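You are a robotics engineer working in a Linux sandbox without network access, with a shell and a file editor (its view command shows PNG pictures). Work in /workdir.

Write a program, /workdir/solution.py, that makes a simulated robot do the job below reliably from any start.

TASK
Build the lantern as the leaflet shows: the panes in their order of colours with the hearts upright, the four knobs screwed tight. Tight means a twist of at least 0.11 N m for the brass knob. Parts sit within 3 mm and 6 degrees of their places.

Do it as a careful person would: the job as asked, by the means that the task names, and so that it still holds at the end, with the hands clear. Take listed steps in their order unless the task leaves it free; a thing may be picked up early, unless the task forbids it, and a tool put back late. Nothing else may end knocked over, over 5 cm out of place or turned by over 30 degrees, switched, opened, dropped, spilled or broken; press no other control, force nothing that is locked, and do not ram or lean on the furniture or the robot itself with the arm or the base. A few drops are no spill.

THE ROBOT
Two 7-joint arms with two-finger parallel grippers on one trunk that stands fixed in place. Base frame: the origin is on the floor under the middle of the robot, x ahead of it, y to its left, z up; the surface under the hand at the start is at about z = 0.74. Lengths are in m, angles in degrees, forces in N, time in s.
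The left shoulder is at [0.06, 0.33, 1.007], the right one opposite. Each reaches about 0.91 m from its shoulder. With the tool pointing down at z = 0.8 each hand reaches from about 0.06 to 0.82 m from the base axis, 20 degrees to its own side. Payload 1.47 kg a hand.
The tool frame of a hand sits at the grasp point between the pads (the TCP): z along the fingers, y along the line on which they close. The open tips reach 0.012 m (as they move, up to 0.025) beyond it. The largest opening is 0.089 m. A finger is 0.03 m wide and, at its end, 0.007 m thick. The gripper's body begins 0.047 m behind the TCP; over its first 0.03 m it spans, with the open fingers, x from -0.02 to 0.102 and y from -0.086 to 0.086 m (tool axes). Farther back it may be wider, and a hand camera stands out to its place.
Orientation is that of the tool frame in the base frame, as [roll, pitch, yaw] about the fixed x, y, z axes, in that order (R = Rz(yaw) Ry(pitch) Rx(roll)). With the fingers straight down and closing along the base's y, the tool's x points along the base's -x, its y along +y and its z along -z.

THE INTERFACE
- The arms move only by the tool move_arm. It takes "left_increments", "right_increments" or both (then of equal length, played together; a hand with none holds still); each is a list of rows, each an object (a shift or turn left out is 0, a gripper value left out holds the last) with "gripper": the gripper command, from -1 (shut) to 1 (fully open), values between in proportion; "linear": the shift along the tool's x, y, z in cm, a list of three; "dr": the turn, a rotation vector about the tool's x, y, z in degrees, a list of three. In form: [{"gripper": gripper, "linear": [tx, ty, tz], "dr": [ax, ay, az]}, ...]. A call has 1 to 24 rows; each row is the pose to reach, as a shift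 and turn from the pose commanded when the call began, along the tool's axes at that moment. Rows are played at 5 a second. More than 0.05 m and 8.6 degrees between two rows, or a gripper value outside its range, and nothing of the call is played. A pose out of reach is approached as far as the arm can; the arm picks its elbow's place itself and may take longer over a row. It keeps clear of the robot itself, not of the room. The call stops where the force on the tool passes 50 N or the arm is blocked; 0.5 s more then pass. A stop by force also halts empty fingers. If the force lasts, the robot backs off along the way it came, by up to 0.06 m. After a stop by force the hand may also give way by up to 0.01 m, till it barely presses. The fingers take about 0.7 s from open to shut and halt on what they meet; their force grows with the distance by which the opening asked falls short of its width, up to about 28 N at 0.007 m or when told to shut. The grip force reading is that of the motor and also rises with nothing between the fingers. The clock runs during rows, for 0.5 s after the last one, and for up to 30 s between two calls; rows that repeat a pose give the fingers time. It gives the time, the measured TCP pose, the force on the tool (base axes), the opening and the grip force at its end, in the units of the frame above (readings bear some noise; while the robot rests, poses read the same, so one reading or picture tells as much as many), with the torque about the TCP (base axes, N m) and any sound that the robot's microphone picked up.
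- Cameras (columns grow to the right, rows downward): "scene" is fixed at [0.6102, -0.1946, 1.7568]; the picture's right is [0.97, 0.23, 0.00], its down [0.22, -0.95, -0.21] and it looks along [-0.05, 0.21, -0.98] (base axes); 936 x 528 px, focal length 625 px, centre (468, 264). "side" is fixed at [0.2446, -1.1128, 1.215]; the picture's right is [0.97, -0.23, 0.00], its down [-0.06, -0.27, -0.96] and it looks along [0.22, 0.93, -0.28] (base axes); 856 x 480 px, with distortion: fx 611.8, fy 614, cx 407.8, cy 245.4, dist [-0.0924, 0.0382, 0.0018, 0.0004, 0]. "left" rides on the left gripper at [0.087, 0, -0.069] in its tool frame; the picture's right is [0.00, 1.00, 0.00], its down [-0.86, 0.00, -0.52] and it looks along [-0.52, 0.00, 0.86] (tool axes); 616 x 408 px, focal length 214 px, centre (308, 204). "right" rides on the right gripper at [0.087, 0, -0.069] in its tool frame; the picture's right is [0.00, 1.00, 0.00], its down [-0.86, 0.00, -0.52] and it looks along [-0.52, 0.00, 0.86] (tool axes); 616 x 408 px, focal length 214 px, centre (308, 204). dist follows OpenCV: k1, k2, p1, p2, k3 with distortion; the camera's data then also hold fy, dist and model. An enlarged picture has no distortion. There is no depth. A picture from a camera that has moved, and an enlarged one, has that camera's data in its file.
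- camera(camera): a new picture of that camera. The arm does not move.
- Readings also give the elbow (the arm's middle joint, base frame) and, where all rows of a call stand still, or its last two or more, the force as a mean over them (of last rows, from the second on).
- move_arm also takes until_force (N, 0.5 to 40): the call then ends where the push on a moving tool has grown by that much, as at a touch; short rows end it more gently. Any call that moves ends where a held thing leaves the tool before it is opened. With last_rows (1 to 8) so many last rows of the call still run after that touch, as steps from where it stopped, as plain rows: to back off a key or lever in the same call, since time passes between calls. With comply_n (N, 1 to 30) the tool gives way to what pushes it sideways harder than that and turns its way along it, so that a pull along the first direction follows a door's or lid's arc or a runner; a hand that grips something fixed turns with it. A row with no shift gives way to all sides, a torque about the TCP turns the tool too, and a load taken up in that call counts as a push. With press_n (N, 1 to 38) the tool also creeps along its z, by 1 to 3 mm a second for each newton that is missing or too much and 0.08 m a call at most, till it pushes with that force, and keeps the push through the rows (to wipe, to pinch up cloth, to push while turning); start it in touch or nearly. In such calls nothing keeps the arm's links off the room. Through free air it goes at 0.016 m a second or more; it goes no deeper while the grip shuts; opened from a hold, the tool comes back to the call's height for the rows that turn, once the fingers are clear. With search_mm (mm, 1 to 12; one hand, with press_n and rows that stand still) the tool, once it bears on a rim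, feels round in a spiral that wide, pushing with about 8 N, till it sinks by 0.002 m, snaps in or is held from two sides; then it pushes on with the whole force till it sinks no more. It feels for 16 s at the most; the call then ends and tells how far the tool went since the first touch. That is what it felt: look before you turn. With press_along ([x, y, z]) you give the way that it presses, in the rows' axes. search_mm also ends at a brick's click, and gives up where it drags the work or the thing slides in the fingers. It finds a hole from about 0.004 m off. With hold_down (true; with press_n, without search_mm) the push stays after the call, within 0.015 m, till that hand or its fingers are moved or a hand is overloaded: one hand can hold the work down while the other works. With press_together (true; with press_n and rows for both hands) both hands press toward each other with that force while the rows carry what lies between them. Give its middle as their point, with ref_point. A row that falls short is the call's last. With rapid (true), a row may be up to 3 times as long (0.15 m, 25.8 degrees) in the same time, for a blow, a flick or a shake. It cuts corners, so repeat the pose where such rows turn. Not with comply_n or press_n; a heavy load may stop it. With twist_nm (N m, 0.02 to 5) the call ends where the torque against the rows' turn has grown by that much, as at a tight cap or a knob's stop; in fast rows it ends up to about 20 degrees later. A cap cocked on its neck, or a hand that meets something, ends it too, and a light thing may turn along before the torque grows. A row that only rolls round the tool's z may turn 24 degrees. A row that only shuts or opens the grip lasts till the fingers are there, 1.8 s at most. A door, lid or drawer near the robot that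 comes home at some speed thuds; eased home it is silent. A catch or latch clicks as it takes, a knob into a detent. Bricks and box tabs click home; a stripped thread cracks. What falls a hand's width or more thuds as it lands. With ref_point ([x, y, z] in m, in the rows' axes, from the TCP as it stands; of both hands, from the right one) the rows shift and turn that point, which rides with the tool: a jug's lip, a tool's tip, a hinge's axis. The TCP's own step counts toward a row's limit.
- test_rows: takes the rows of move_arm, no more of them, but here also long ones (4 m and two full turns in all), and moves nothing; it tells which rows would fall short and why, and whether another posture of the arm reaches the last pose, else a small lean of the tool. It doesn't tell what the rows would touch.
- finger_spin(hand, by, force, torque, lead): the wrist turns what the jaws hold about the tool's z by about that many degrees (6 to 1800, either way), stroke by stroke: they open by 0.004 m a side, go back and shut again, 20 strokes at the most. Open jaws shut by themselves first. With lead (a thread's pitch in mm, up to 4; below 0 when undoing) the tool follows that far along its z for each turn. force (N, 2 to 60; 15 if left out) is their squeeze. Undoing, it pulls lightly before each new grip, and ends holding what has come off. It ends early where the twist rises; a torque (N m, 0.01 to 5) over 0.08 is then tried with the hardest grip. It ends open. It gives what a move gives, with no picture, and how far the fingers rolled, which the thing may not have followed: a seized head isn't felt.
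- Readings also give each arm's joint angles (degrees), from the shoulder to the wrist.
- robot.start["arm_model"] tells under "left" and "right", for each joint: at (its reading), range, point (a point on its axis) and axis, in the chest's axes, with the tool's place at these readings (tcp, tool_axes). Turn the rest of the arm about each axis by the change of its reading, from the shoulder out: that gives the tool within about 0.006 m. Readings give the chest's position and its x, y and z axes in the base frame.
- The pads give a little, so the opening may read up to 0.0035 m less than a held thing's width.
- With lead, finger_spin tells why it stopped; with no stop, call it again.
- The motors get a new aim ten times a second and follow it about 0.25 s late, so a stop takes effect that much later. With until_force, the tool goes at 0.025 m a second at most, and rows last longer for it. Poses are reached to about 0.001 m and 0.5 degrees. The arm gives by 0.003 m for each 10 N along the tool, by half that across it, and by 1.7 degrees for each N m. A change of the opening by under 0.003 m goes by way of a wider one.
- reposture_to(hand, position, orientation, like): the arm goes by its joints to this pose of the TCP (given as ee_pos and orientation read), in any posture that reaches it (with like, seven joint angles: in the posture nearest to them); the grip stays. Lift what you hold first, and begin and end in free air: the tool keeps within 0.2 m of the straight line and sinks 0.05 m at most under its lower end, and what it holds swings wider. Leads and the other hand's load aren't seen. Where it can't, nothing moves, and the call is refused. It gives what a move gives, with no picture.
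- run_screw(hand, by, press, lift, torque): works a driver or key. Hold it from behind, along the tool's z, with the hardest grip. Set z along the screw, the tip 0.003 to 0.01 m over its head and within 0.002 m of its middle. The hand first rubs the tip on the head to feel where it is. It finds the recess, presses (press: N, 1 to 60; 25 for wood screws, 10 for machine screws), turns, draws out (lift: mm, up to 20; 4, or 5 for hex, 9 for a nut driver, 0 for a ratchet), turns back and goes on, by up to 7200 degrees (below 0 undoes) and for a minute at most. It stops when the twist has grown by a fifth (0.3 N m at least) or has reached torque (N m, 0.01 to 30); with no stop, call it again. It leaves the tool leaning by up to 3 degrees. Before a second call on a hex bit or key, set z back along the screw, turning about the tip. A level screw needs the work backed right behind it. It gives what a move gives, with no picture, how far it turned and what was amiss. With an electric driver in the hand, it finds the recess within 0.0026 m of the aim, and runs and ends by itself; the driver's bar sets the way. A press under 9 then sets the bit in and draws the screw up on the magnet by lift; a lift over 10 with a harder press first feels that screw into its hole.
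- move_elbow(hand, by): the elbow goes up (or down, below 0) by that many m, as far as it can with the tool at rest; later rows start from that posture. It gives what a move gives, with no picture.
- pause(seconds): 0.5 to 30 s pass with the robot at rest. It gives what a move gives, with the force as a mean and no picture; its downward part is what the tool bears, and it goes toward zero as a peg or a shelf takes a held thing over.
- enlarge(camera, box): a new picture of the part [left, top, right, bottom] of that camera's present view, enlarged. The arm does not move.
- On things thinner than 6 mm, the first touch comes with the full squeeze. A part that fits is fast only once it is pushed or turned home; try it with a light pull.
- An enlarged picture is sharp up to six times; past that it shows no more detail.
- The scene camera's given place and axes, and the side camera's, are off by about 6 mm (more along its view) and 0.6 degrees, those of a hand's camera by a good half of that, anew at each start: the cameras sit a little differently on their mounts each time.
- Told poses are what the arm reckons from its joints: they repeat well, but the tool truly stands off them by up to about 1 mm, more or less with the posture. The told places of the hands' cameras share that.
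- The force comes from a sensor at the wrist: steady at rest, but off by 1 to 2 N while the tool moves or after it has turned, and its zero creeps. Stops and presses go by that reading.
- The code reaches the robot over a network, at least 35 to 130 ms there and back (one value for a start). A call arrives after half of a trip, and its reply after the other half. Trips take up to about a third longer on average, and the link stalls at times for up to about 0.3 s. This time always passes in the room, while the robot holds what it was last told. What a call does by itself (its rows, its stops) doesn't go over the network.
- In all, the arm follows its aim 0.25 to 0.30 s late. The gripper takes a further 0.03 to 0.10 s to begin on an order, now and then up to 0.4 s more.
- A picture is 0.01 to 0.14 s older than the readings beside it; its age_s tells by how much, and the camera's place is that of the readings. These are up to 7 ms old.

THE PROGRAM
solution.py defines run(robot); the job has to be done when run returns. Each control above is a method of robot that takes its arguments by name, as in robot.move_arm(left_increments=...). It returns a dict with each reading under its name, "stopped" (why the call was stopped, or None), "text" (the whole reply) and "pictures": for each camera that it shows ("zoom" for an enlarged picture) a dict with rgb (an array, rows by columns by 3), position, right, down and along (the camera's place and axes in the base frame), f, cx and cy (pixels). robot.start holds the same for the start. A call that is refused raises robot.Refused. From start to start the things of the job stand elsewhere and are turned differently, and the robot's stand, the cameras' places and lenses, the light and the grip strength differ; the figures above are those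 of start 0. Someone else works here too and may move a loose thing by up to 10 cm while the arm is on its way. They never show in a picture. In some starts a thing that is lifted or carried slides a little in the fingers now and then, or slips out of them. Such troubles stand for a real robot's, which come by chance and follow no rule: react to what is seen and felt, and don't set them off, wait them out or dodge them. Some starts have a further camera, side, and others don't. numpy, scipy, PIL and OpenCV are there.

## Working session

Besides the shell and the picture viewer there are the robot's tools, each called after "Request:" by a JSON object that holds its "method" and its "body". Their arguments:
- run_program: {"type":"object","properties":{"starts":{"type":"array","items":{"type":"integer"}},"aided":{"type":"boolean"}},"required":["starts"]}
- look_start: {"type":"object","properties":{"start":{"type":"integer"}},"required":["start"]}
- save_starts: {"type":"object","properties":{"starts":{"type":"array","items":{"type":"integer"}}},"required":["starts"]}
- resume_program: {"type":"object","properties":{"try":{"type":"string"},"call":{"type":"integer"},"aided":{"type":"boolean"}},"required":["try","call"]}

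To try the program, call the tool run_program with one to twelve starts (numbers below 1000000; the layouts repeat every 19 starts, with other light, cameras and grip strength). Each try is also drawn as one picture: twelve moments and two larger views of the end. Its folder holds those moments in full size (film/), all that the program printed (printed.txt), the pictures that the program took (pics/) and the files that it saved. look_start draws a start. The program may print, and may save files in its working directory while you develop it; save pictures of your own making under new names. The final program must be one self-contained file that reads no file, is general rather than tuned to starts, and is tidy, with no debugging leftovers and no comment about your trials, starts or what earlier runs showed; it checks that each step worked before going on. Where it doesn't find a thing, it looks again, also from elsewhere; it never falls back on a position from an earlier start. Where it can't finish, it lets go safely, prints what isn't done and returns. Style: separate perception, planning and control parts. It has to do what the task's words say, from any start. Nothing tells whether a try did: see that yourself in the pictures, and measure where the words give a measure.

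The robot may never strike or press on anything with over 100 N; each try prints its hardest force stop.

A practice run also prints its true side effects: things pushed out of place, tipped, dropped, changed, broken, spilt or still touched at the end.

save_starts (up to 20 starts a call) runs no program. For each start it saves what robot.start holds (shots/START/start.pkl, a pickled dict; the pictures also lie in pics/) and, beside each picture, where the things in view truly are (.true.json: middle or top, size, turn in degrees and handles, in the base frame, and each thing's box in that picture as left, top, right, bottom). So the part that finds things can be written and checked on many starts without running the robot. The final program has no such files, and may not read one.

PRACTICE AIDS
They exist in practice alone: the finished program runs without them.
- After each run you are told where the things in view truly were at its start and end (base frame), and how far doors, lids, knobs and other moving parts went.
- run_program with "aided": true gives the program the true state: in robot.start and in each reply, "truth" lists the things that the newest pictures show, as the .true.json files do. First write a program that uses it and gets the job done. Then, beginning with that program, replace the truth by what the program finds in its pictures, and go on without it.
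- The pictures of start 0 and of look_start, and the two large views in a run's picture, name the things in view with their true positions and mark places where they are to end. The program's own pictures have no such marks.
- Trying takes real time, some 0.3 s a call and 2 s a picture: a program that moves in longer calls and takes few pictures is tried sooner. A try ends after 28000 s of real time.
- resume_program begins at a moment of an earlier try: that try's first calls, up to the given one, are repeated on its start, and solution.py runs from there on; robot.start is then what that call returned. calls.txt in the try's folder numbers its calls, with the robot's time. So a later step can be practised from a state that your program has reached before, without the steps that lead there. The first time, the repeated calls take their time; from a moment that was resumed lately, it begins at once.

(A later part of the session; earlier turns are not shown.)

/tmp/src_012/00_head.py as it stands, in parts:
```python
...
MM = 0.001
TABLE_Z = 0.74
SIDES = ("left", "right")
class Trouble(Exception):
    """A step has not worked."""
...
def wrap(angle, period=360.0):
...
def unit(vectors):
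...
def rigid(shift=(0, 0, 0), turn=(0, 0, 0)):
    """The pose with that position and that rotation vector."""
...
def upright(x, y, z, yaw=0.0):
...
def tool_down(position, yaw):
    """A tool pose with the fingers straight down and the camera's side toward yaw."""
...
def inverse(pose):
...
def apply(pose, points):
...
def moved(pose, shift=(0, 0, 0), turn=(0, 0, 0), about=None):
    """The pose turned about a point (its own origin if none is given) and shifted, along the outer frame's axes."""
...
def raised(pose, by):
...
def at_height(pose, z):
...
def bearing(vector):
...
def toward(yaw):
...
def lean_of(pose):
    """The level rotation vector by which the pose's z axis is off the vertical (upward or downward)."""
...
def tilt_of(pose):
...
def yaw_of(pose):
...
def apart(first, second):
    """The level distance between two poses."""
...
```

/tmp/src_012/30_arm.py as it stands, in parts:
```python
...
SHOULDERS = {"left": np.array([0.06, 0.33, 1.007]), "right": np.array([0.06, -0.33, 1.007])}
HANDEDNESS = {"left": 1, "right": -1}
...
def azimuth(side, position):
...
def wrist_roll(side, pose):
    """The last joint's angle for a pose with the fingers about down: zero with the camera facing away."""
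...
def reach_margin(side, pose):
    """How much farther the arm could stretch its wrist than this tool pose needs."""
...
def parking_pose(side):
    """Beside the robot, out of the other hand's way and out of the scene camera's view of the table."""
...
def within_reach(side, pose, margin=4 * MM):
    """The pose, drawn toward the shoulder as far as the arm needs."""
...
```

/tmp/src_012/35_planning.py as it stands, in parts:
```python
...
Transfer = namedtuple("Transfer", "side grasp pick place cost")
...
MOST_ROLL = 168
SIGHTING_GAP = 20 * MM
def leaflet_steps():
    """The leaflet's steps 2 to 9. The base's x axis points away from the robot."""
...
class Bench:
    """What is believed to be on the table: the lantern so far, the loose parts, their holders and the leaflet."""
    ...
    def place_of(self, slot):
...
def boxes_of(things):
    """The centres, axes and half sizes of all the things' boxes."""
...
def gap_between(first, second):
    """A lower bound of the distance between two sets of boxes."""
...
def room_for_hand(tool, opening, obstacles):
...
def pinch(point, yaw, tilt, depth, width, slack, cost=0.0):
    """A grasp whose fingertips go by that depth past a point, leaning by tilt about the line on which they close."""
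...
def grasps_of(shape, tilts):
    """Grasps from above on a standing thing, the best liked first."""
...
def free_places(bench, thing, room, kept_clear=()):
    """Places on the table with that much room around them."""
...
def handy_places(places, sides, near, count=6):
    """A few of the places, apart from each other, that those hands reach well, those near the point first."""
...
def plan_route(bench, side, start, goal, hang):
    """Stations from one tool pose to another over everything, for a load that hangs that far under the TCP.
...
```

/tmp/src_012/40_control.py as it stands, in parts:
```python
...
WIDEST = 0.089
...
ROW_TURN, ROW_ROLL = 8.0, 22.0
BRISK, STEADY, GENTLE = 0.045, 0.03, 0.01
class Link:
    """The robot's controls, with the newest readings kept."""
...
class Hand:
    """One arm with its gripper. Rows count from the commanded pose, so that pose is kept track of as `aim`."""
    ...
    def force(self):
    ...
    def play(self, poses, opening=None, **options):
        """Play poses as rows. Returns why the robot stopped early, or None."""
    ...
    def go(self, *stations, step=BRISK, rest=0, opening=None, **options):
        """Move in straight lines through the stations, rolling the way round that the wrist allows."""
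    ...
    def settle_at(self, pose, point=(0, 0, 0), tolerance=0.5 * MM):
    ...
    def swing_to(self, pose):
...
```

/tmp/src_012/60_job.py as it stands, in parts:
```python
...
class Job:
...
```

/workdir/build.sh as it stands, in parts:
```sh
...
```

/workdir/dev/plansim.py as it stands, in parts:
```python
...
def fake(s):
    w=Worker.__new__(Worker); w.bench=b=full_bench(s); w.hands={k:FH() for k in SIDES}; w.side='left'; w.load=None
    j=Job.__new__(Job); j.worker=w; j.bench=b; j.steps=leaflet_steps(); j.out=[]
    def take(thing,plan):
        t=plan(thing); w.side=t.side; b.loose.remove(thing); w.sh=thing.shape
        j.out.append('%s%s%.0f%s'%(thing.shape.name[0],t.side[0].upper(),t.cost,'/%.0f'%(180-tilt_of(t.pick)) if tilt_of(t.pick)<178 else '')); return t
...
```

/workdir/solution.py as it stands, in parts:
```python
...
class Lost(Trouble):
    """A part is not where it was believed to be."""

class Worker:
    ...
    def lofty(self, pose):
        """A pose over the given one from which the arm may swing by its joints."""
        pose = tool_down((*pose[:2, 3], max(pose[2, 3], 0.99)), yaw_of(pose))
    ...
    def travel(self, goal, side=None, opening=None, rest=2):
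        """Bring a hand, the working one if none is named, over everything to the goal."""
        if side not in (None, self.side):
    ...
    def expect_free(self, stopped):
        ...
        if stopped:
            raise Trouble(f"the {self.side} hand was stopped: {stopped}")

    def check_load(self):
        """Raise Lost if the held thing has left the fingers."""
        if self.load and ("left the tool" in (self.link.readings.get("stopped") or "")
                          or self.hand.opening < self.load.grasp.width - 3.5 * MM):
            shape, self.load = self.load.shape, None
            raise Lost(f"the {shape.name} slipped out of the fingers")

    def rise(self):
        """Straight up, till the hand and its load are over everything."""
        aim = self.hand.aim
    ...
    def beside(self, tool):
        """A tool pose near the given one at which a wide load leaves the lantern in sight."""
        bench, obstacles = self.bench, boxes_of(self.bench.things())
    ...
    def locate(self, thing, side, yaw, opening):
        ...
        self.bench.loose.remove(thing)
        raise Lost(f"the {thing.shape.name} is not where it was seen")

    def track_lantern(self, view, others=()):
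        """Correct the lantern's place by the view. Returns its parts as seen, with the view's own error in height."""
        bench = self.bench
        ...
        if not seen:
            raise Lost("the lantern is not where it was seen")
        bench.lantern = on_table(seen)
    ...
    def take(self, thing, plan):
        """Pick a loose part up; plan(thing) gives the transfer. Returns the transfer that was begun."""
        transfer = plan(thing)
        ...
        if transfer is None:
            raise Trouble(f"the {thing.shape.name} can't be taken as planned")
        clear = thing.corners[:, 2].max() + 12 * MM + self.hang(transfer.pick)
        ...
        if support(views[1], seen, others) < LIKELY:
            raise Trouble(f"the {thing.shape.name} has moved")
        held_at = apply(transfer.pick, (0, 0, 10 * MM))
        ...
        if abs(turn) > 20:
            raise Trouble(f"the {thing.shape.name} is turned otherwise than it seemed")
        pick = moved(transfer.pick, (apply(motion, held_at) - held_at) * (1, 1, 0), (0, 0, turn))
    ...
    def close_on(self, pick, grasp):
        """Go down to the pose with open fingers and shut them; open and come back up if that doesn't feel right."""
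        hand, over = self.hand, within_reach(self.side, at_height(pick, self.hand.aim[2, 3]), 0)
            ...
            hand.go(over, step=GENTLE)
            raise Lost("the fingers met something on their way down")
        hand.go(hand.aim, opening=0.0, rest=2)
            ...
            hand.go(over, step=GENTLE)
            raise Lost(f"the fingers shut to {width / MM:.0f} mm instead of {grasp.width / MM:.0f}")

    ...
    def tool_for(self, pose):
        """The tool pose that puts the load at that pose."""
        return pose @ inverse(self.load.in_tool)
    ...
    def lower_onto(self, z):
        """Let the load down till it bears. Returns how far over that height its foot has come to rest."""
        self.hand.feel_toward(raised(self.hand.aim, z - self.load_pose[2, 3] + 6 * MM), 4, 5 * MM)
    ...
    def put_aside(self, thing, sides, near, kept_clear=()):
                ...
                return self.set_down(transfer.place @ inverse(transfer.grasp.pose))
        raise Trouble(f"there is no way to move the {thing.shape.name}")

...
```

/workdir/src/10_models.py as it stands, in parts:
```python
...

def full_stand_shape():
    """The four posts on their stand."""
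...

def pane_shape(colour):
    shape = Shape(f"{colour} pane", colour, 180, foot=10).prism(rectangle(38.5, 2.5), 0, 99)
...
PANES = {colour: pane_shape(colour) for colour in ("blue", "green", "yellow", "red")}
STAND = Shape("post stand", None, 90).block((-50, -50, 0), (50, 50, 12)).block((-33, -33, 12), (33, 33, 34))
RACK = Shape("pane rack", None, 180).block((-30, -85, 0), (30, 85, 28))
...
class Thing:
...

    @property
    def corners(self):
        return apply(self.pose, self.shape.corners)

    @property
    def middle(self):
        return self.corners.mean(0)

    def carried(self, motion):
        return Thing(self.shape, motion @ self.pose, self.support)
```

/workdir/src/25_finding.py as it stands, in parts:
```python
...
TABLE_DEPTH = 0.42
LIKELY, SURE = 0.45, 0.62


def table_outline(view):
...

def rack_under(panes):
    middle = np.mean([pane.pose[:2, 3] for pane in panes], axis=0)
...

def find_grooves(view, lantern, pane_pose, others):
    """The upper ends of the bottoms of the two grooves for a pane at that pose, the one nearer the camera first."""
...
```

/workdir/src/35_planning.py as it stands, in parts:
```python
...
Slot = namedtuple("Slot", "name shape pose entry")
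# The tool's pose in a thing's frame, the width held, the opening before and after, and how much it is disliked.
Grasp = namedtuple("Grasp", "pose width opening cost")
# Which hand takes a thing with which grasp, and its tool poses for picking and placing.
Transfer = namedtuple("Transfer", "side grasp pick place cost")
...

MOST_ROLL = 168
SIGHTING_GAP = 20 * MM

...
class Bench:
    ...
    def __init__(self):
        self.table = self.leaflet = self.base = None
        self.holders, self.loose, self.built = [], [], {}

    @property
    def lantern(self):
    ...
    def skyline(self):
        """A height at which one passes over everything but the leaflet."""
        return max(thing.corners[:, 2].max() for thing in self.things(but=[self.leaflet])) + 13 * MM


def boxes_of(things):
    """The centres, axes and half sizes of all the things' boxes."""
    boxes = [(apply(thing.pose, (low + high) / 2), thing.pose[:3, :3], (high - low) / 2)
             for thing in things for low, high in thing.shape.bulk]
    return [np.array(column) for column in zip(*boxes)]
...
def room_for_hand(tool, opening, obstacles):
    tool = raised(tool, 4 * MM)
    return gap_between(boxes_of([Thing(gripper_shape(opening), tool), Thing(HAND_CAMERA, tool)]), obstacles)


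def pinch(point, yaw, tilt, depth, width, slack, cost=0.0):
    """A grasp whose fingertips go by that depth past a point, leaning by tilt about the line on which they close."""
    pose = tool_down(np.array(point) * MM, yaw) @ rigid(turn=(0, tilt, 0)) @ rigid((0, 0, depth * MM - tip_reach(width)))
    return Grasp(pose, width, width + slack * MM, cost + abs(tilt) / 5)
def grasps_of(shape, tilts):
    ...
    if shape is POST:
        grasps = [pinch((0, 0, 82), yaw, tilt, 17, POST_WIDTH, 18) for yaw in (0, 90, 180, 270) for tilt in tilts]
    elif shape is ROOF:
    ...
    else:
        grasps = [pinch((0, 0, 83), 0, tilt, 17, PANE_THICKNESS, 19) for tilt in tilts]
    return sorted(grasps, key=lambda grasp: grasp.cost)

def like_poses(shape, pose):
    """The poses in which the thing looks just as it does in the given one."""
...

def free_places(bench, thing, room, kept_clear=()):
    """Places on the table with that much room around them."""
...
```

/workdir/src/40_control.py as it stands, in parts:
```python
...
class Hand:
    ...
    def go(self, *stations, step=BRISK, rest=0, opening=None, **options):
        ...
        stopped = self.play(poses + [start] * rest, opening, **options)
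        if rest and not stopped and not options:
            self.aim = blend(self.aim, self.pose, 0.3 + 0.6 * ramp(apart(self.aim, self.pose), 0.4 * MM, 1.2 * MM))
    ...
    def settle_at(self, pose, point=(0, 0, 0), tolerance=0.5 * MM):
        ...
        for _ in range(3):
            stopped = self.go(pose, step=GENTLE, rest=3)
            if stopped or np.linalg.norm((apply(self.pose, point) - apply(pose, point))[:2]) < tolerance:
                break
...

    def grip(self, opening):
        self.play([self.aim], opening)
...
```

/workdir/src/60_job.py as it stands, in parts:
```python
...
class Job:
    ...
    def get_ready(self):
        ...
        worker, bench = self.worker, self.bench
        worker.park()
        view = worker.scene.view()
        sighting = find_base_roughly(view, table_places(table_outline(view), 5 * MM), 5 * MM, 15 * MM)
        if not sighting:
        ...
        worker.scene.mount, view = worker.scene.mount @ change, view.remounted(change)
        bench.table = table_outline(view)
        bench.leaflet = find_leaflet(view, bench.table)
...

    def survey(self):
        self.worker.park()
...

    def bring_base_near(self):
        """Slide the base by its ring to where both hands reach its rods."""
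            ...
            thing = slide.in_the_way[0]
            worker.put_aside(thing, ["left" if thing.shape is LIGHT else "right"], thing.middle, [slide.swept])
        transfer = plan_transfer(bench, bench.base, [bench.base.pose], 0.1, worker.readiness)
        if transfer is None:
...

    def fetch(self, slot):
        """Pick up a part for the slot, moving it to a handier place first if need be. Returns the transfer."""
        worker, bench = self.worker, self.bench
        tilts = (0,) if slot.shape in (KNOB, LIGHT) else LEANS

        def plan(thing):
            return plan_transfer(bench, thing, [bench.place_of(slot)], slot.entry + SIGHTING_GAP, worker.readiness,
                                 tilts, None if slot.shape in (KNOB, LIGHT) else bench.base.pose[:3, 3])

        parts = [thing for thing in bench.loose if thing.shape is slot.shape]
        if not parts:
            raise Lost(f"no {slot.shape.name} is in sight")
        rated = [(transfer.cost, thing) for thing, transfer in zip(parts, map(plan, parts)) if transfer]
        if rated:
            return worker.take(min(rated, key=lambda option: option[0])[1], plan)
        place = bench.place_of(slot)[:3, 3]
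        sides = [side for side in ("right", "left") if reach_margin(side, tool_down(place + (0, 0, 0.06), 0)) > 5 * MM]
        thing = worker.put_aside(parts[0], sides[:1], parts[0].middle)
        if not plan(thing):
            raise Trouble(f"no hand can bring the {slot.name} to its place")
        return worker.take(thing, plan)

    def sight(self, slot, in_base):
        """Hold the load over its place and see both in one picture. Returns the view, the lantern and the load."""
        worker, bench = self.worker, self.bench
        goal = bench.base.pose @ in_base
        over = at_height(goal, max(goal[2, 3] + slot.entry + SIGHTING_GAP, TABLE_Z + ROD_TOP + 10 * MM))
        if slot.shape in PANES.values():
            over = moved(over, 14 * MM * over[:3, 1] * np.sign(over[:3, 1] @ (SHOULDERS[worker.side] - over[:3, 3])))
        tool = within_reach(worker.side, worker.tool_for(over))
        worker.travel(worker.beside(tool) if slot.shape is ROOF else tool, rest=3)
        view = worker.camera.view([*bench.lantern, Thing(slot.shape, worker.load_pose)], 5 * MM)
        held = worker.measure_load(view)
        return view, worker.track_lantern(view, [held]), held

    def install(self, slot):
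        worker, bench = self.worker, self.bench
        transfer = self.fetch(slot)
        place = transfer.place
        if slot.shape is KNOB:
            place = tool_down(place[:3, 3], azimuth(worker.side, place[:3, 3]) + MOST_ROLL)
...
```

View /workdir/v/a.png

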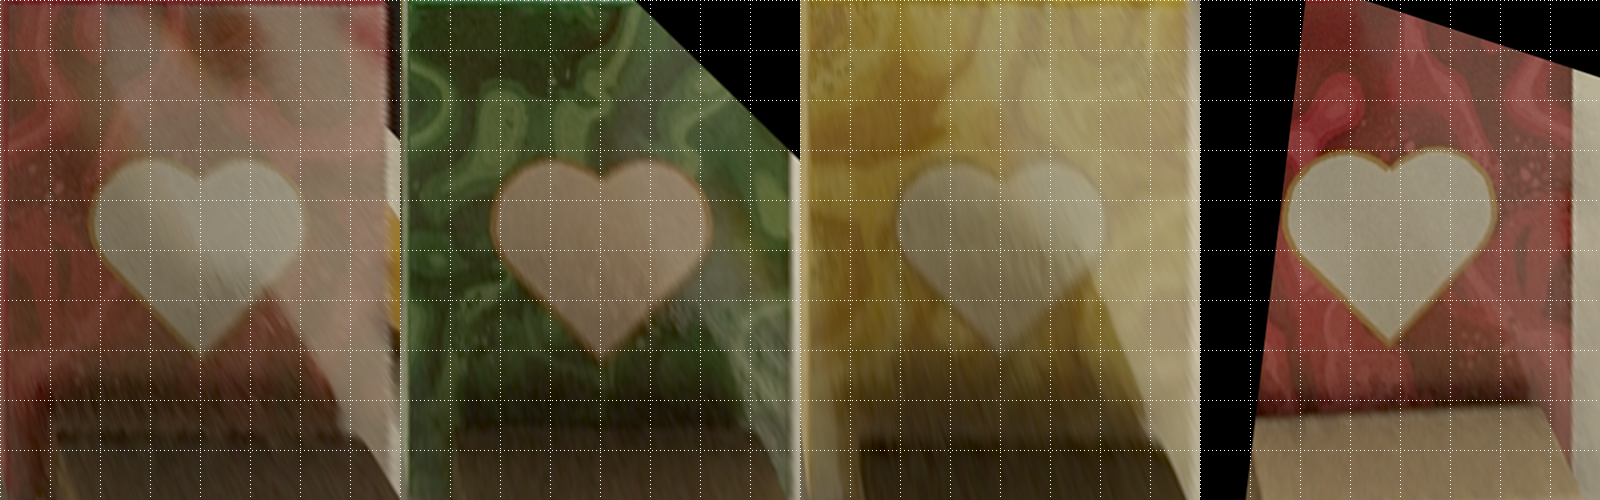

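```bash
cd /workdir; cat > /tmp/e.py <<'E'
import sys; sys.path.insert(0,'/workdir')
from rep import rep
rep('10',
'def full_stand_shape():','''def plain_shape(like, half_x, half_y, height):
    """A post or a pane as a mere box, which looks the same however it has fallen."""
    shape = Shape(like.name, like.tint, 180).prism(rectangle(half_x, half_y), 0, height)
    shape.block((-half_x, -half_y, 0), (half_x, half_y, height))
    return shape.filled([(-0.7 * half_x, 0), (0.7 * half_x, 0)], np.linspace(8, height - 8, 6))


def full_stand_shape():''',
'def pane_shape(colour):','''def stand_shape():
    shape = Shape("post stand", None, 90).block((-50, -50, 0), (50, 50, 12))
    for x, y in rectangle(30, 30):
        shape.block((x - 3, y - 3, 12), (x + 3, y + 3, 34))
    return shape


def pane_shape(colour):''',
('STAND = Shape("post stand"','RACK ='),'''PLAIN = {POST: plain_shape(POST, 10, 10, 100), **{pane: plain_shape(pane, 38.5, 2.5, 99) for pane in PANES.values()}}
STAND = stand_shape()
''',
'''    def carried(self, motion):
        return Thing(self.shape, motion @ self.pose, self.support)''','''    @property
    def stands(self):
        return tilt_of(self.pose) < (4 if self.shape is ROOF else 8)

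    def carried(self, motion):
        return Thing(self.shape, motion @ self.pose, self.support)

    def flipped(self):
        """A post, a pane or the roof frame end over end, filling the same space."""
        axis = unit(np.array([1.0, self.shape is POST, 0]))
        return Thing(self.shape, self.pose @ rigid((0, 0, self.shape.corners[-1, 2]), 180 * axis), self.support)


def hand_at(tool, opening):
    return [Thing(gripper_shape(opening), tool), Thing(HAND_CAMERA, tool)]


def lowest_of(things):
    return min(apply(thing.pose, box_corners(*box))[:, 2].min() for thing in things for box in thing.shape.bulk)''')

rep('25',
'def rack_under(panes):','''def find_tumbled(view, shape, places, step, floor, others, keep):
    """Likely poses of a thing that may stand, lean or lie at about the floor's height, the likeliest first."""
    plain, stances = PLAIN.get(shape, shape), []
    tilts, yaws = ((0, 15, 35, 55, 75, 90), range(0, 360, 8)) if shape.symmetry else ((0, 25, 90, 135), range(0, 360, 20))
    for tilt, yaw in itertools.product(tilts, yaws):
        if tilt or yaw <= plain.symmetry:
            tipped = Thing(plain, upright(0, 0, 0, yaw) @ rigid(turn=(tilt, 0, 0)))
            stances.append(moved(tipped.pose, (*-tipped.middle[:2], floor - tipped.corners[:, 2].min())))
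    found = search(view, plain, stances, places, step, others, keep, UNBOUND)
    return [Thing(shape, thing.pose, thing.support) for thing in found]


def pin_down(views, thing, others):
    """The thing in whatever pose the views agree on near its believed place; None if they show none."""
    shape, options = thing.shape, []
    places, floor = level_grid(thing.middle, (28 * MM, 28 * MM), 4 * MM), max(thing.corners[:, 2].min(), TABLE_Z + 6 * MM)
    for start in [thing, *(hit for view in views for hit in find_tumbled(view, shape, places, 4 * MM, floor, others, 8))]:
        option = Thing(PLAIN.get(shape, shape), start.pose)
        for reach in (8 * MM, 4 * MM, 2 * MM):
            option = fit(views, [option], UNBOUND, others, upright(*option.middle), reach)[0]
        if option.corners[:, 2].min() > TABLE_Z - 12 * MM:
            options.append(Thing(shape, option.pose, np.mean([support(view, option, others) for view in views])))
    best = best_of(options, 0.55)
    if best and shape.symmetry and not top_end_up(views, best):
        best = best.flipped()
    return with_grooves(views, best, others, np.array(UNBOUND) / 10) if best and shape is POST else best


def top_end_up(views, thing):
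    """Whether the thing's z axis points to its top end. A pane's top is where the lobes of its heart are."""
    facing = lambda view: abs(unit(view.eye - thing.middle) @ thing.pose[:3, 1])
    view = max(views, key=facing)
    if thing.shape not in PANES.values() or facing(view) < 0.3:
        return thing.pose[2, 2] > 0

    def colours(points):
        both = np.array([(way * x, 0, z) for x, z in points for way in (1, -1)]) * MM
        return unit(view.read(view.soft, view.project(apply(thing.pose, both))))

    lobes, heart = [(15, 60), (17, 57), (11, 63), (14, 62)], colours([(4, 46), (4, 54)]).mean(0)
    unlike = [np.linalg.norm(colours(points) - heart) for points in (lobes, [(x, 99 - z) for x, z in lobes])]
    return unlike[0] < unlike[1]


def rack_under(panes):''',
'LIKELY, SURE = 0.45, 0.62\n','LIKELY, SURE = 0.45, 0.62\nUNBOUND = (10 * MM, 10 * MM, 10 * MM, 10, 10, 10)\n',
'def find_grooves(view,','''def sits_in_place(view, part, others):
    seen = fit([view], [part], resting(part.shape, 2 * MM, 1.0), others)[0]
    off = seen.middle - part.middle
    return seen.support > SURE and abs(off[2]) < 2.3 * MM and np.linalg.norm(off[:2]) < 3 * MM


def post_turn(view, post, others):
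    """By how much a post is turned on its rod."""
    top, spreads = raised(post.pose, POST_HEIGHT), (0.6 * MM, 0.6 * MM, 0, 0.4, 0.4, 5)
    options = [fit([view], [Thing(POST, post.pose @ upright(0, 0, 0, turn))], spreads, others, top, 2 * MM)[0]
               for turn in (0, 8, -8, 18, -18, 30, -30)]
    return wrap(yaw_of((best_of(options, options[0].support + 0.08) or options[0]).pose) - yaw_of(post.pose))


def find_grooves(view,''')

rep('35',
('# The tool\'s pose in a thing\'s frame, the width held','# Which hand takes'),'''# The tool's pose in a thing's frame, the width held, the opening before and after, how much it is disliked, and how
# high over its place the thing has to be let go because the fingers don't fit in.
Grasp = namedtuple("Grasp", "pose width opening cost drop", defaults=[0.0])
''',
'MOST_ROLL = 168\n','MOST_ROLL, MOST_LEAN = 168, 62\n',
'''        self.holders, self.loose, self.built = [], [], {}
''','''        self.holders, self.loose, self.built = [], [], {}
        self.phantoms = []
''',
('        return max(thing.corners[:, 2].max() for thing in self.things(but=[self.leaflet]))','\n\n\ndef boxes_of'),'''        tops = [thing.corners[:, 2].max() for thing in self.things(but=[self.leaflet])]
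        return max([TABLE_Z + ROD_TOP, *tops]) + 13 * MM''',
('    tool = raised(tool, 4 * MM)\n','\n\ndef pinch'),'''    return gap_between(boxes_of(hand_at(raised(tool, 4 * MM), opening)), obstacles)
''',
'pinch((0, 0, 82), yaw','pinch((0, 0, 79), yaw','pinch((0, 0, 83), 0','pinch((0, 0, 79), 0',
('def like_poses(','def free_places'),'''def grasps_across(thing):
    """Grasps across a thing that lies or leans, with the hand upright or leaning along it."""
    shape, axes = thing.shape, thing.pose[:3, :3].T
    if shape is POST:
        across, width, heights, depths = min(axes[:2], key=lambda axis: abs(axis[2])), POST_WIDTH, (80, 20, 65, 35, 50), [8]
    elif shape is KNOB:
        across, width, heights, depths = unit(np.cross(axes[2], (0, 0, 1))), KNOB_WIDTH, [15], [9]
    elif shape is LIGHT:
        across, width, heights, depths = unit(np.cross(axes[2], (0, 0, 1))), LIGHT_WIDTH, [12], (14, 7, 4)
    else:
        across, width, heights, depths = axes[0], PANE_WIDTH, (82, 68, 50, 25), (10, 3)
    grasps, down = [], unit(across * across[2] - (0, 0, 1))
    for way, lean, height, depth in itertools.product((1, -1), (0, 30, -30, 45, -45), heights, depths):
        tool = rigid(apply(thing.pose, (0, 0, height * MM)) + depth * MM * down)
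        tool[:3, :3] = np.column_stack([way * np.cross(across, down), way * across, down])
        tool = tool @ rigid(turn=(0, lean, 0)) @ rigid((15 * MM * np.sign(lean), 0, -tip_reach(width)))
        cost = abs(lean) / 15 + heights.index(height) / 2 + depths.index(depth)
        drop = ROD_TOP - height * MM if shape in PANES.values() else 0.0
        grasps.append(Grasp(inverse(thing.pose) @ tool, width, width + 9 * MM, cost, drop))
    return sorted(grasps, key=lambda grasp: grasp.cost)


def like_poses(shape, pose):
    """The poses in which the thing looks just as it does in the given one."""
    return [pose @ upright(0, 0, 0, turn) for turn in range(0, 360, shape.symmetry or 15)]


def ways_to_take(thing, tilts):
    """The grasps for a thing as it stands or lies, and the poses of it to which they may be applied."""
    if thing.stands:
        grasps = grasps_of(thing.shape, tilts)
        held_at = apply(thing.pose, grasps[0].pose[:3, 3] * (0, 0, 0.9))
        return grasps, like_poses(thing.shape, moved(thing.pose, turn=-lean_of(thing.pose), about=held_at))
    if thing.shape is ROOF:
        return grasps_of(ROOF, tilts), like_poses(ROOF, thing.pose)
    return grasps_across(thing), [thing.pose]


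def awkwardness(side, tool, opening, obstacles, rise):
    """How much a tool pose is disliked; infinite if it can't be taken or left upward by that rise."""
    lean, reach = 180 - tilt_of(tool), reach_margin(side, raised(tool, rise))
    if lean > MOST_LEAN or reach < 0 or abs(wrist_roll(side, tool)) > MOST_ROLL:
        return math.inf
    if lean > 5:
        fingers, camera = hand_at(tool, opening)
        if lowest_of([fingers]) < TABLE_Z - 2 * MM or lowest_of([camera]) < TABLE_Z + 12 * MM:
            return math.inf
    room = room_for_hand(tool, opening, obstacles)
    if room < 2 * MM:
        return math.inf
    return float(3 * ramp(reach, 15 * MM, 0) + 3 * ramp(room, 8 * MM, 2 * MM) + ramp(room, 25 * MM, 0)
                 + ramp(lean, 35, MOST_LEAN) * (1 + 5 * ramp(reach, 60 * MM, 0)))


def plan_transfer(bench, thing, goals, rise, hands, tilts=(0,), facing=None):
    """The best way to bring a thing to one of the goal poses, from that rise above it, or None.

    hands gives, for each side, its wrist's present roll and the cost of using it; facing is a point that the camera
    should be turned to at the goal.
    """
    obstacles, best = boxes_of(bench.things(but=[thing])), None
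    grasps, starts = ways_to_take(thing, tilts)
    for grasp, (side, (roll, bother)) in itertools.product(grasps, hands.items()):
        if best and best.cost < grasp.cost:
            break

        def options(poses, height, drop=0.0):
            rated = [(awkwardness(side, raised(pose @ grasp.pose, drop * pose[2, 2]), grasp.opening, obstacles,
                                  height - drop * pose[2, 2]), pose @ grasp.pose) for pose in poses]
            return [(cost, wrist_roll(side, tool), tool) for cost, tool in rated if cost < math.inf]

        picks = options(starts, 25 * MM)
        places = picks and options(goals, rise, grasp.drop)
        for (first, start, pick), (second, end, place) in itertools.product(picks, places):
            cost = grasp.cost + bother + first + second + (abs(start - roll) + abs(end - start)) / 400
            if facing is not None:
                cost += 0.5 * (1 - unit(facing[:2] - place[:2, 3]) @ place[:2, 0])
            if best is None or cost < best.cost:
                best = Transfer(side, grasp, pick, place, cost)
    return best


def resting_poses(thing, places, side):
    """Lists of poses in which to leave a thing at those places, the best liked first.

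    A fallen pane is laid with its top end toward that side's shoulder; a knob or the tea light that is let go at a
    slant drops onto its foot by itself.
    """
    def turned(tipping, yaws):
        return [upright(*place, yaw + azimuth(side, place)) @ tipping for place in places for yaw in yaws]

    shape, all_round = thing.shape, range(0, 360, 20)
    if shape in PANES.values():
        flat = rigid((0, PANE_HEIGHT / 2, PANE_THICKNESS / 2), (90, 0, 0))
        return [turned(flat, yaws) + turned(flat @ upright(0, 0, 0, 180), yaws) for yaws in ((-120, -90, -60), (-160, -20))]
    if shape is POST:
        return [turned(np.eye(4), all_round) + turned(Thing(POST, np.eye(4)).flipped().pose, all_round)]
    if thing.stands or shape is ROOF:
        return [turned(np.eye(4), all_round)]
    hinge = thing.pose[:3, :3].T @ unit(np.cross((0, 0, 1), thing.pose[:3, 2]))
    radius = 9 * MM if shape is KNOB else LIGHT_WIDTH / 2
    return [turned(rigid((0, 0, radius * math.sin(math.radians(slant))), slant * hinge), all_round)
            for slant in (0, 12, 24, 45, 65, 90)]


def plan_steadying(bench, side, knobs):
    """The pose in which that hand rests its shut fingertips on the roof frame, clear of a hand that turns the knobs."""
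    turning = [part for knob in knobs for yaw in range(0, 360, 30)
               for part in hand_at(tool_down(apply(knob.pose, (0, 0, 30 * MM)), yaw), 40 * MM)]
    obstacles = boxes_of(turning + bench.things(but=[part for part in bench.lantern if part.shape is not KNOB]))
    spot = apply(bench.base.pose, (0, HANDEDNESS[side] * 48 * MM, BASE_FLOOR + POST_HEIGHT + ROOF_THICKNESS))
    outward = yaw_of(bench.base.pose) + HANDEDNESS[side] * 90
    poses = [tool_down(spot, outward + turn) @ rigid(turn=(0, -lean, 0)) @ rigid((-15 * MM, 0, -tip_reach(0.0)))
             for lean in (55, 48) for turn in range(-40, 41, 10)]
    return max(poses, key=lambda pose: min(room_for_hand(pose, 0.0, obstacles), reach_margin(side, pose) / 3, 16 * MM)
               - abs(wrap(yaw_of(pose) - HANDEDNESS[side] * 100)) * MM / 30)


def plan_squaring(bench, side, post):
    """The tool pose in which the sides of the fingers lie against an outer face of the post as it should stand."""
    height, obstacles = POST_HEIGHT - 10 * MM + tip_reach(5 * MM), boxes_of(bench.things(but=[post]))
    poses = [post.pose @ upright(0, 0, 0, face) @ tool_down((-POST_WIDTH / 2 - 15 * MM, 0, height), yaw)
             for face in (0, 90) for yaw in (0, 180)]
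    return min(poses, key=lambda pose: awkwardness(side, pose, 5 * MM, obstacles, 40 * MM))


''')

rep('40',
'        if rest and not stopped and not options:','        if rest and not stopped:',
'''            stopped = self.go(pose, step=GENTLE, rest=3)
''','''            stopped = self.go(pose, step=GENTLE, rest=3, until_force=7)
''',
'''    def grip(self, opening):''','''    def roll_by(self, angle, **options):
        """Turn clockwise about the tool's axis. Returns why the robot stopped early, or None."""
        return self.play([self.aim @ rigid(turn=(0, 0, share * angle)) for share in eased(abs(angle) / ROW_ROLL)], **options)

    def grip(self, opening):''')
E
python3 /tmp/e.py
cat > src/50_skills.py <<'E'
# ======================================================================================================================
# Control: looking, picking, carrying and setting down
# ======================================================================================================================

# A held thing: its shape, its pose in the tool frame as last seen and as gripped, the grasp and where it was taken.
Load = namedtuple("Load", "shape in_tool gripped grasp origin")

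LEANS = (0, 10, -10, 20, -20, 30, -30)
HOPS = [(0, 0), *circle((0, 0), 1.3 * MM, 6)]


class Lost(Trouble):
    """A part is not where it was believed to be."""


class Slipped(Lost):
    """The held part has left the fingers."""


class Worker:
    """The robot at its bench. One hand works; the other waits beside the robot or steadies the lantern."""

    def __init__(self, robot):
        self.link, self.bench = Link(robot), Bench()
        self.hands = {side: Hand(self.link, side) for side in SIDES}
        self.cameras = {side: HandCamera(self.link, hand) for side, hand in self.hands.items()}
        self.scene = SceneCamera(self.link)
        self.side = self.helper = self.load = None

    @property
    def hand(self):
        return self.hands[self.side]

    @property
    def camera(self):
        return self.cameras[self.side]

    @property
    def readiness(self):
        return {side: (hand.roll, 0 if side == self.side else 2) for side, hand in self.hands.items()}

    def side_for(self, thing):
        """The hand with which to look at a thing."""
        return min(SIDES, key=lambda side: (side == self.helper, np.linalg.norm(thing.middle - SHOULDERS[side])
                                            - 0.15 * (side == self.side)))

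    # Moving about

    def hang(self, tool):
        """How far the fingertips, the camera or the load, with room for it to slide, reach under the TCP."""
        things = hand_at(tool, 20 * MM)
        if self.load:
            things.append(Thing(self.load.shape, raised(tool @ self.load.in_tool, -15 * MM)))
        return tool[2, 3] - lowest_of(things)

    def lofty(self, pose):
        """A pose over the given one from which the arm may swing by its joints."""
        pose = tool_down((*pose[:2, 3], max(pose[2, 3], 0.99)), yaw_of(pose))
        return within_reach(self.side, pose, 50 * MM)

    def withdraw(self):
        if self.side:
            self.travel(self.lofty(self.hand.aim), rest=0)
            self.hand.swing_to(parking_pose(self.side))
            self.side = None

    def park(self):
        self.withdraw()
        self.side, self.helper = self.helper, None
        self.withdraw()

    def travel(self, goal, side=None, opening=None, rest=2):
        """Bring a hand, the working one if none is named, over everything to the goal."""
        if side not in (None, self.side):
            self.withdraw()
            self.side = side
            self.hand.swing_to(self.lofty(goal))
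        elif not self.load and self.hand.elbow_swing > 45 and apart(self.hand.aim, goal) > 0.1 and rest:
            self.travel(self.lofty(self.hand.aim), rest=0)
            self.hand.swing_to(self.lofty(goal))
        start = self.hand.aim
        route = plan_route(self.bench, self.side, start, goal, max(self.hang(start), self.hang(goal)))
        self.expect_free(self.hand.go(*route, step=STEADY if self.load else BRISK, rest=rest, opening=opening))

    def expect_free(self, stopped):
        self.check_load()
        if stopped:
            raise Trouble(f"the {self.side} hand was stopped: {stopped}")

    def check_load(self, doubt=False):
        """Raise Slipped if the held thing has left the fingers."""
        if self.load and (doubt or "left the tool" in (self.link.readings.get("stopped") or "")
                          or self.hand.opening < self.load.grasp.width - PAD_GIVE):
            self.hand.play([self.hand.aim] * 5, 0.0)
            if self.hand.opening < PANE_THICKNESS - PAD_GIVE:
                shape, self.load = self.load.shape, None
                raise Slipped(f"the {shape.name} slipped out of the fingers")

    def rise(self):
        """Straight up, till the hand and its load are over everything."""
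        aim = self.hand.aim
        z = max(aim[2, 3], self.bench.skyline + self.hang(aim))
        self.travel(within_reach(self.side, at_height(aim, z)))

    def steady(self, side, pose):
        """Rest that hand's fingertips on the lantern, and leave them there."""
        self.park()
        self.travel(raised(pose, 14 * MM), side, 0.0)
        hand, unloaded = self.hand, self.hand.force[2]
        if not hand.feel_toward(raised(pose, -6 * MM), 4, 1.5 * MM) or hand.pose[2, 3] > pose[2, 3] + 6 * MM:
            raise Lost("the steadying hand didn't find the roof frame")
        for _ in range(5):
            if hand.force[2] - unloaded < 5:
                hand.play([raised(hand.aim, -1.5 * MM)] * 3)
        self.side, self.helper = None, side

    # Looking

    def overviews(self):
        """Views of the table: the scene camera's, then the hands' from two places each."""
        self.park()
        yield self.scene.view()
        for side, y in itertools.product(SIDES, (0.28, 0.04)):
            sign = HANDEDNESS[side]
            self.travel(tool_down((0.52, sign * y, 1.0), sign * 125), side, 0.0)
            yield self.camera.view()

    def viewpoints(self, side, thing, yaw):
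        """Two tool poses that show the thing well from different sides, the first about 40 degrees off that yaw."""
        others, rated = self.bench.things(but=[thing]), []
        obstacles = boxes_of(others + self.helping_hand)
        for turn, back in itertools.product(range(-160, 181, 20), (0, 60 * MM)):
            pose = tool_down((thing.middle[0] - back, thing.middle[1], self.bench.skyline + 30 * MM), yaw + turn)
            pose = within_reach(side, pose)
            roll = wrist_roll(side, pose)
            if abs(roll) < MOST_ROLL and room_for_hand(pose, 50 * MM, obstacles) > 12 * MM:
                seen = Outline(self.cameras[side].foreseen(pose, 40 * MM), thing, others).share_seen
                detour = abs(roll - self.hands[side].roll) + abs(roll - wrap(yaw - azimuth(side, pose[:3, 3])))
                rated.append((3 * (1 - seen) + abs(abs(turn) - 40) / 40 + detour / 300 + 5 * back, pose))
        poses = [pose for _, pose in sorted(rated, key=lambda option: option[0])]
        return poses[:1] + [pose for pose in poses if abs(wrap(yaw_of(pose) - yaw_of(poses[0]))) > 70][:1]

    @property
    def helping_hand(self):
        return hand_at(self.hands[self.helper].pose, 0.0) if self.helper else []

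    def beside(self, tool):
        """A tool pose near the given one at which a wide load leaves the lantern in sight."""
        bench, obstacles = self.bench, boxes_of(self.bench.things())

        def merit(pose):
            held, view = Thing(self.load.shape, pose @ self.load.in_tool), self.camera.foreseen(pose, self.hand.opening)
            room = min(room_for_hand(pose, self.hand.opening, obstacles), gap_between(boxes_of([held]), obstacles))
            seen = sum(Outline(view, part, [held, *bench.lantern]).share_seen
                       for part in bench.lantern if part.shape in (BASE, POST))
            return room > 8 * MM, seen

        return max((within_reach(self.side, moved(tool, 0.1 * toward(yaw))) for yaw in range(0, 360, 20)), key=merit)

    def locate(self, thing, side, yaw, opening):
        """Look at a loose part from near by and correct its pose. Returns a view that showed it."""
        bench, views, found = self.bench, [], None
        for pose in self.viewpoints(side, thing, yaw):
            if not found:
                self.travel(pose, side, opening)
                views.append(self.camera.view([thing], 25 * MM))
                if thing.support and thing.stands and len(views) == 1:
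                    found = refind(views[0], thing, bench.things(but=[thing]), 18 * MM)
        found = found or views and pin_down(views, thing, bench.things(but=[thing, *bench.holders]))
        if not found or any(other.shape is thing.shape and np.linalg.norm(other.middle - found.middle) < 10 * MM
                            for other in bench.things(but=[thing])):
            bench.loose.remove(thing)
            bench.phantoms.append(thing)
            raise Lost(f"the {thing.shape.name} is not where it was seen")
        thing.pose, thing.support = found.pose, found.support
        return views[-1]

    def track_lantern(self, view, others=()):
        """Correct the lantern's place by the view. Returns its parts as seen, with the view's own error in height."""
        bench = self.bench
        seen = fit_lantern(view, bench.lantern, [*bench.things(but=bench.lantern), *self.helping_hand, *others])
        if not seen:
            raise Lost("the lantern is not where it was seen")
        bench.lantern = on_table(seen)
        return seen

    def look_at_lantern(self):
        view = self.camera.view(self.bench.lantern, 8 * MM)
        return view, self.track_lantern(view)

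    def look_at_load(self, also=()):
        """Find out how the load truly sits in the fingers. Returns the view, which also shows those things, and it."""
        tool = self.hand.pose
        gripped = Thing(self.load.shape, tool @ self.load.gripped)
        span = [gripped.carried(upright(0, 0, z * MM)) for z in (8, -25)]
        view = self.camera.view([*span, *also], 6 * MM)
        held = fit_in_hand(view, gripped, tool, self.bench.things())
        self.check_load(doubt=held.support < LIKELY)
        self.load = self.load._replace(in_tool=inverse(tool) @ held.pose)
        return view, held

    # Picking and setting down

    def take(self, thing, plan):
        """Pick a loose part up; plan(thing) gives the transfer. Returns the transfer that was begun."""
        transfer = plan(thing)
        views = [self.locate(thing, transfer.side, yaw_of(transfer.pick), transfer.grasp.opening)] if thing.stands else []
        transfer = plan(thing)
        if transfer is None:
            raise Trouble(f"the {thing.shape.name} can't be taken as planned")
        clear = thing.corners[:, 2].max() + 12 * MM + self.hang(transfer.pick)
        over = within_reach(transfer.side, at_height(transfer.pick, clear), 0)
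        self.travel(over, transfer.side, transfer.grasp.opening)

        others, thing.support = self.bench.things(but=[thing]), 0.0
        views, spreads = [*views, self.camera.view([thing], 8 * MM)], resting(thing.shape, 0.5 * MM, 1.0)
        if thing.shape is POST and thing.stands:
            seen = with_grooves(views, thing, others, spreads)
        else:
            seen = fit(views, [thing], spreads, others)[0]
        if support(views[-1], seen, others) < (LIKELY if thing.stands else LIKELY / 2):
            raise Trouble(f"the {thing.shape.name} has moved")
        held_at = apply(transfer.pick, (0, 0, 10 * MM))
        motion = seen.pose @ inverse(thing.pose)
        turn, thing.pose = yaw_of(motion), seen.pose
        if abs(turn) > 20:
            raise Trouble(f"the {thing.shape.name} is turned otherwise than it seemed")
        pick = moved(transfer.pick, (apply(motion, held_at) - held_at) * (1, 1, 0), (0, 0, turn))
        self.close_on(pick, transfer.grasp)

        self.bench.loose.remove(thing)
        origin = pick @ inverse(transfer.grasp.pose)
        in_tool = inverse(at_height(pick, self.hand.pose[2, 3])) @ origin
        self.load = Load(thing.shape, in_tool, in_tool, transfer.grasp, origin)
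        if self.hand.go(within_reach(self.side, raised(pick, 26 * MM), 0), step=5 * MM, until_force=4.5):
            self.check_load()
            self.hand.go(pick, step=5 * MM)
            self.let_go()
            raise Lost(f"the {thing.shape.name} doesn't come free")
        self.check_load()
        return transfer

    def close_on(self, pick, grasp):
        """Go down to the pose with open fingers and shut them; open and come back up if that doesn't feel right."""
        hand, over = self.hand, within_reach(self.side, at_height(pick, self.hand.aim[2, 3]), 0)
        self.expect_free(hand.settle_at(over))
        if hand.feel_toward(pick, 6, 5 * MM) and hand.pose[2, 3] > pick[2, 3] + 2 * MM:
            hand.go(over, step=GENTLE)
            raise Lost("the fingers met something on their way down")
        hand.go(hand.aim, opening=0.0, rest=2)
        if abs(hand.opening - grasp.width) > 3.5 * MM:
            width = hand.opening
            hand.grip(max(grasp.opening, width + 6 * MM))
            hand.go(over, step=GENTLE)
            raise Lost(f"the fingers shut to {width / MM:.0f} mm instead of {grasp.width / MM:.0f}")

    def tool_for(self, pose):
        """The tool pose that puts the load at that pose."""
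        return pose @ inverse(self.load.in_tool)

    @property
    def load_pose(self):
        return self.hand.pose @ self.load.in_tool

    def lower_onto(self, z):
        """Let the load down till it bears. Returns how far over that height its foot has come to rest."""
        hand = self.hand
        for short, step in ((6 * MM, 5 * MM), (-3 * MM, 1.5 * MM)):
            way = self.load_pose[2, 3] - z - short
            touched = way > 0 and hand.feel_toward(raised(hand.aim, -way), 4, step)
            self.check_load()
            if touched:
                break
        return self.load_pose[2, 3] - z

    def let_go(self):
        opening, self.load = self.load.grasp.opening if self.load else self.hand.opening + 10 * MM, None
        self.hand.grip(opening)
        self.rise()

    def set_down(self, pose):
        """Leave the load at that pose on the table or in its holder, where it is a loose part again."""
        self.travel(within_reach(self.side, self.tool_for(at_height(pose, self.bench.skyline))))
        self.look_at_load()
        for hop in HOPS:
            stopped = self.hand.settle_at(within_reach(self.side, self.tool_for(moved(pose, (*hop, 26 * MM))), 0))
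            self.check_load()
            if not stopped and self.lower_onto(pose[2, 3]) < 8 * MM:
                break
            self.look_at_load()
            if self.load_pose[2, 3] < pose[2, 3] + 8 * MM:
                break
        thing = Thing(self.load.shape, pose)
        self.bench.loose.append(thing.flipped() if thing.shape is POST and tilt_of(pose) > 90 else thing)
        self.let_go()

    def put_aside(self, thing, side, kept_clear=()):
        """Move a loose part to a free place near by where that hand reaches it, standing it up if it can be."""
        def plan(thing):
            return plan_transfer(self.bench, thing, goals, 30 * MM, self.readiness, LEANS)

        for room in np.array([45, 30, 15]) * MM + np.linalg.norm(thing.shape.corners[0, :2]):
            places = handy_places(free_places(self.bench, thing, room, kept_clear), [side], thing.middle)
            for goals in resting_poses(thing, places, side):
                if plan(thing):
                    transfer = self.take(thing, plan)
                    return self.set_down(transfer.place @ inverse(transfer.grasp.pose))
        raise Trouble(f"there is no way to move the {thing.shape.name}")

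    def free_hand(self):
        """Put the load back, or let go of whatever the fingers hold."""
        if self.load:
            self.set_down(self.load.origin)
        elif self.side:
            self.let_go()
E
cat > src/55_fitting.py <<'E'
# ======================================================================================================================
# Control: fitting the parts together
# ======================================================================================================================

TOUCH = 2.2
SIDE_STEPS = np.array([0, 0.6, -0.6, 1.2, -1.2, 1.8, -1.8]) * MM
PANE_SLANT = 4.5
THREAD_PITCH, KNOB_MOUTH = 0.8 * MM, 2 * MM
KNOB_TRAVEL = ROD_TOP - KNOB_MOUTH - THREAD_PITCH - BASE_FLOOR - POST_HEIGHT - ROOF_THICKNESS
SEATING_TWIST, LEAST_TWIST, AIMED_TWIST, TIGHTENING_STEP = 0.1, 0.135, 0.18, 8


def advances(worker, start, end, leading=(0, 0, 0)):
    """Bring the tool from start to end, with that point of the load leading. Comes back if it meets something."""
    hand = worker.hand
    worker.expect_free(hand.settle_at(start, apply(worker.load.in_tool, leading), 0.4 * MM))
    blocked = hand.feel_toward(end, TOUCH, 1.1 * MM)
    worker.check_load()
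    if blocked:
        worker.expect_free(hand.go(start, step=GENTLE))
    return not blocked


def seat(worker, goal):
    """Let a load that has entered down to its place."""
    for _ in range(3):
        if worker.lower_onto(goal[2, 3]) < worker.load.grasp.drop + 4 * MM:
            return
        worker.expect_free(worker.hand.go(raised(worker.hand.aim, 2 * MM), step=GENTLE, rest=1))
        worker.look_at_load()
    raise Trouble(f"the {worker.load.shape.name} sticks on its way down")


def thread_on(worker, slot, goal):
    """A post or the roof frame onto the rods, or the tea light into its ring."""
    for hop in HOPS:
        mouth = worker.tool_for(moved(goal, (*hop, slot.entry)))
        if advances(worker, raised(mouth, 2.5 * MM), raised(mouth, -min(4.5 * MM, 0.6 * slot.entry))):
            return seat(worker, goal)
    raise Trouble(f"the {slot.name} doesn't go in")


def slide_in(worker, goal, near, far):
    """A pane into the grooves whose bottoms end at those two points, one lower corner after the other.

    Slanted in its own plane, the pane has to meet only one groove at a time, and has play along its width.
    """
    along = unit((near - far) * (1, 1, 0))
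    across = np.cross((0, 0, 1), along)
    way = np.sign(goal[:3, 0] @ along)
    corner = np.array([way * PANE_WIDTH / 2, 0, 0])

    def tool_at(point, swing=0.0, slant=PANE_SLANT):
        """The slanted pane with its low corner at the point and its other end swung aside by that much."""
        level = upright(*point, bearing(way * along) - math.degrees(swing / PANE_WIDTH))
        return worker.tool_for(level @ rigid(turn=(0, way * slant, 0)) @ rigid(-corner))

    up, drop = np.array([0, 0, MM]), PANE_WIDTH * math.sin(math.radians(PANE_SLANT)) / MM
    for offset in SIDE_STEPS:
        mouth = near + offset * across - 2.5 * MM * along
        if advances(worker, tool_at(mouth + 2.5 * up), tool_at(mouth - 3.5 * up), corner):
            break
    else:
        raise Trouble("the pane's first corner doesn't find its groove")
    centred = mouth + along * (((near + far) / 2 - mouth) @ along + PANE_WIDTH / 2)
    for push, swing in [*itertools.product([0.5 * MM], SIDE_STEPS[:3]), *itertools.product([2.5 * MM], SIDE_STEPS)]:
        inside = centred + push * along - drop * up
        if advances(worker, tool_at(inside + 2.3 * up, swing), tool_at(inside - 3.5 * up - 0.5 * MM * along, swing), -corner):
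            break
    else:
        raise Trouble("the pane's second corner doesn't find its groove")
    level = tool_at(inside - 14 * up - 0.7 * MM * along, swing, 0.0)
    worker.expect_free(worker.hand.go(level, step=4 * MM, until_force=8))
    seat(worker, goal)


def push_square(worker, post):
    """Push a post that has turned on its rod square again, with the sides of the fingers against its face."""
    touching = plan_squaring(worker.bench, worker.side, post)
    inward = unit((post.pose - touching)[:3, 3] * (1, 1, 0))
    start = moved(touching, -8 * MM * inward)
    worker.travel(raised(start, 25 * MM), opening=5 * MM)
    if not worker.hand.settle_at(start):
        worker.hand.go(moved(touching, 2 * MM * inward), step=1.5 * MM, rest=1, until_force=6)
    worker.hand.go(at_height(start, worker.hand.aim[2, 3]), step=GENTLE)
    worker.rise()


def set_on_rod(worker, slot, goal):
    """Rest the knob's mouth on its rod."""
    hand, top = worker.hand, goal[2, 3] + slot.entry
    for hop in HOPS:
        start = worker.tool_for(moved(goal, (*hop, slot.entry + 2 * MM)))
        worker.expect_free(hand.settle_at(start))
        touched = hand.feel_toward(raised(start, -7.5 * MM), TOUCH, 1.2 * MM)
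        worker.check_load()
        if touched and worker.load_pose[2, 3] < top - 0.4 * KNOB_MOUTH:
            return
        worker.expect_free(hand.go(start, step=GENTLE))
    raise Trouble("the knob doesn't go onto its rod")


def thread_catches(hand):
    """Give the knob on its rod a first turn and try it with a light pull. If it comes off, it ends clear of the rod."""
    resting_at = hand.pose[2, 3]
    hand.play([at_height(hand.aim, resting_at - 1.5 * MM)])
    hand.roll_by(hand.roll + MOST_ROLL, twist_nm=SEATING_TWIST)
    turned = at_height(hand.aim, resting_at - THREAD_PITCH)
    hand.play([turned] * 4)
    slack = min(hand.force[2], 1.0)
    for pull in (2 * MM, 5 * MM):
        hand.play([raised(turned, pull / 2)] + [raised(turned, pull)] * 3)
        if slack - hand.force[2] > 1.5:
            hand.play([raised(turned, pull / 2), turned])
            return True
    return False


def take_new_hold(hand, opening):
    """Open, roll back as far as the wrist goes and shut. Returns the twists that the sensor read without a load."""
    hand.grip(opening)
    idle = [hand.twist]
    hand.roll_by(hand.roll - MOST_ROLL)
    hand.play([hand.aim] * 2)
    idle.append(hand.twist)
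    if abs(hand.grip(0.0) - KNOB_WIDTH) > 3.5 * MM:
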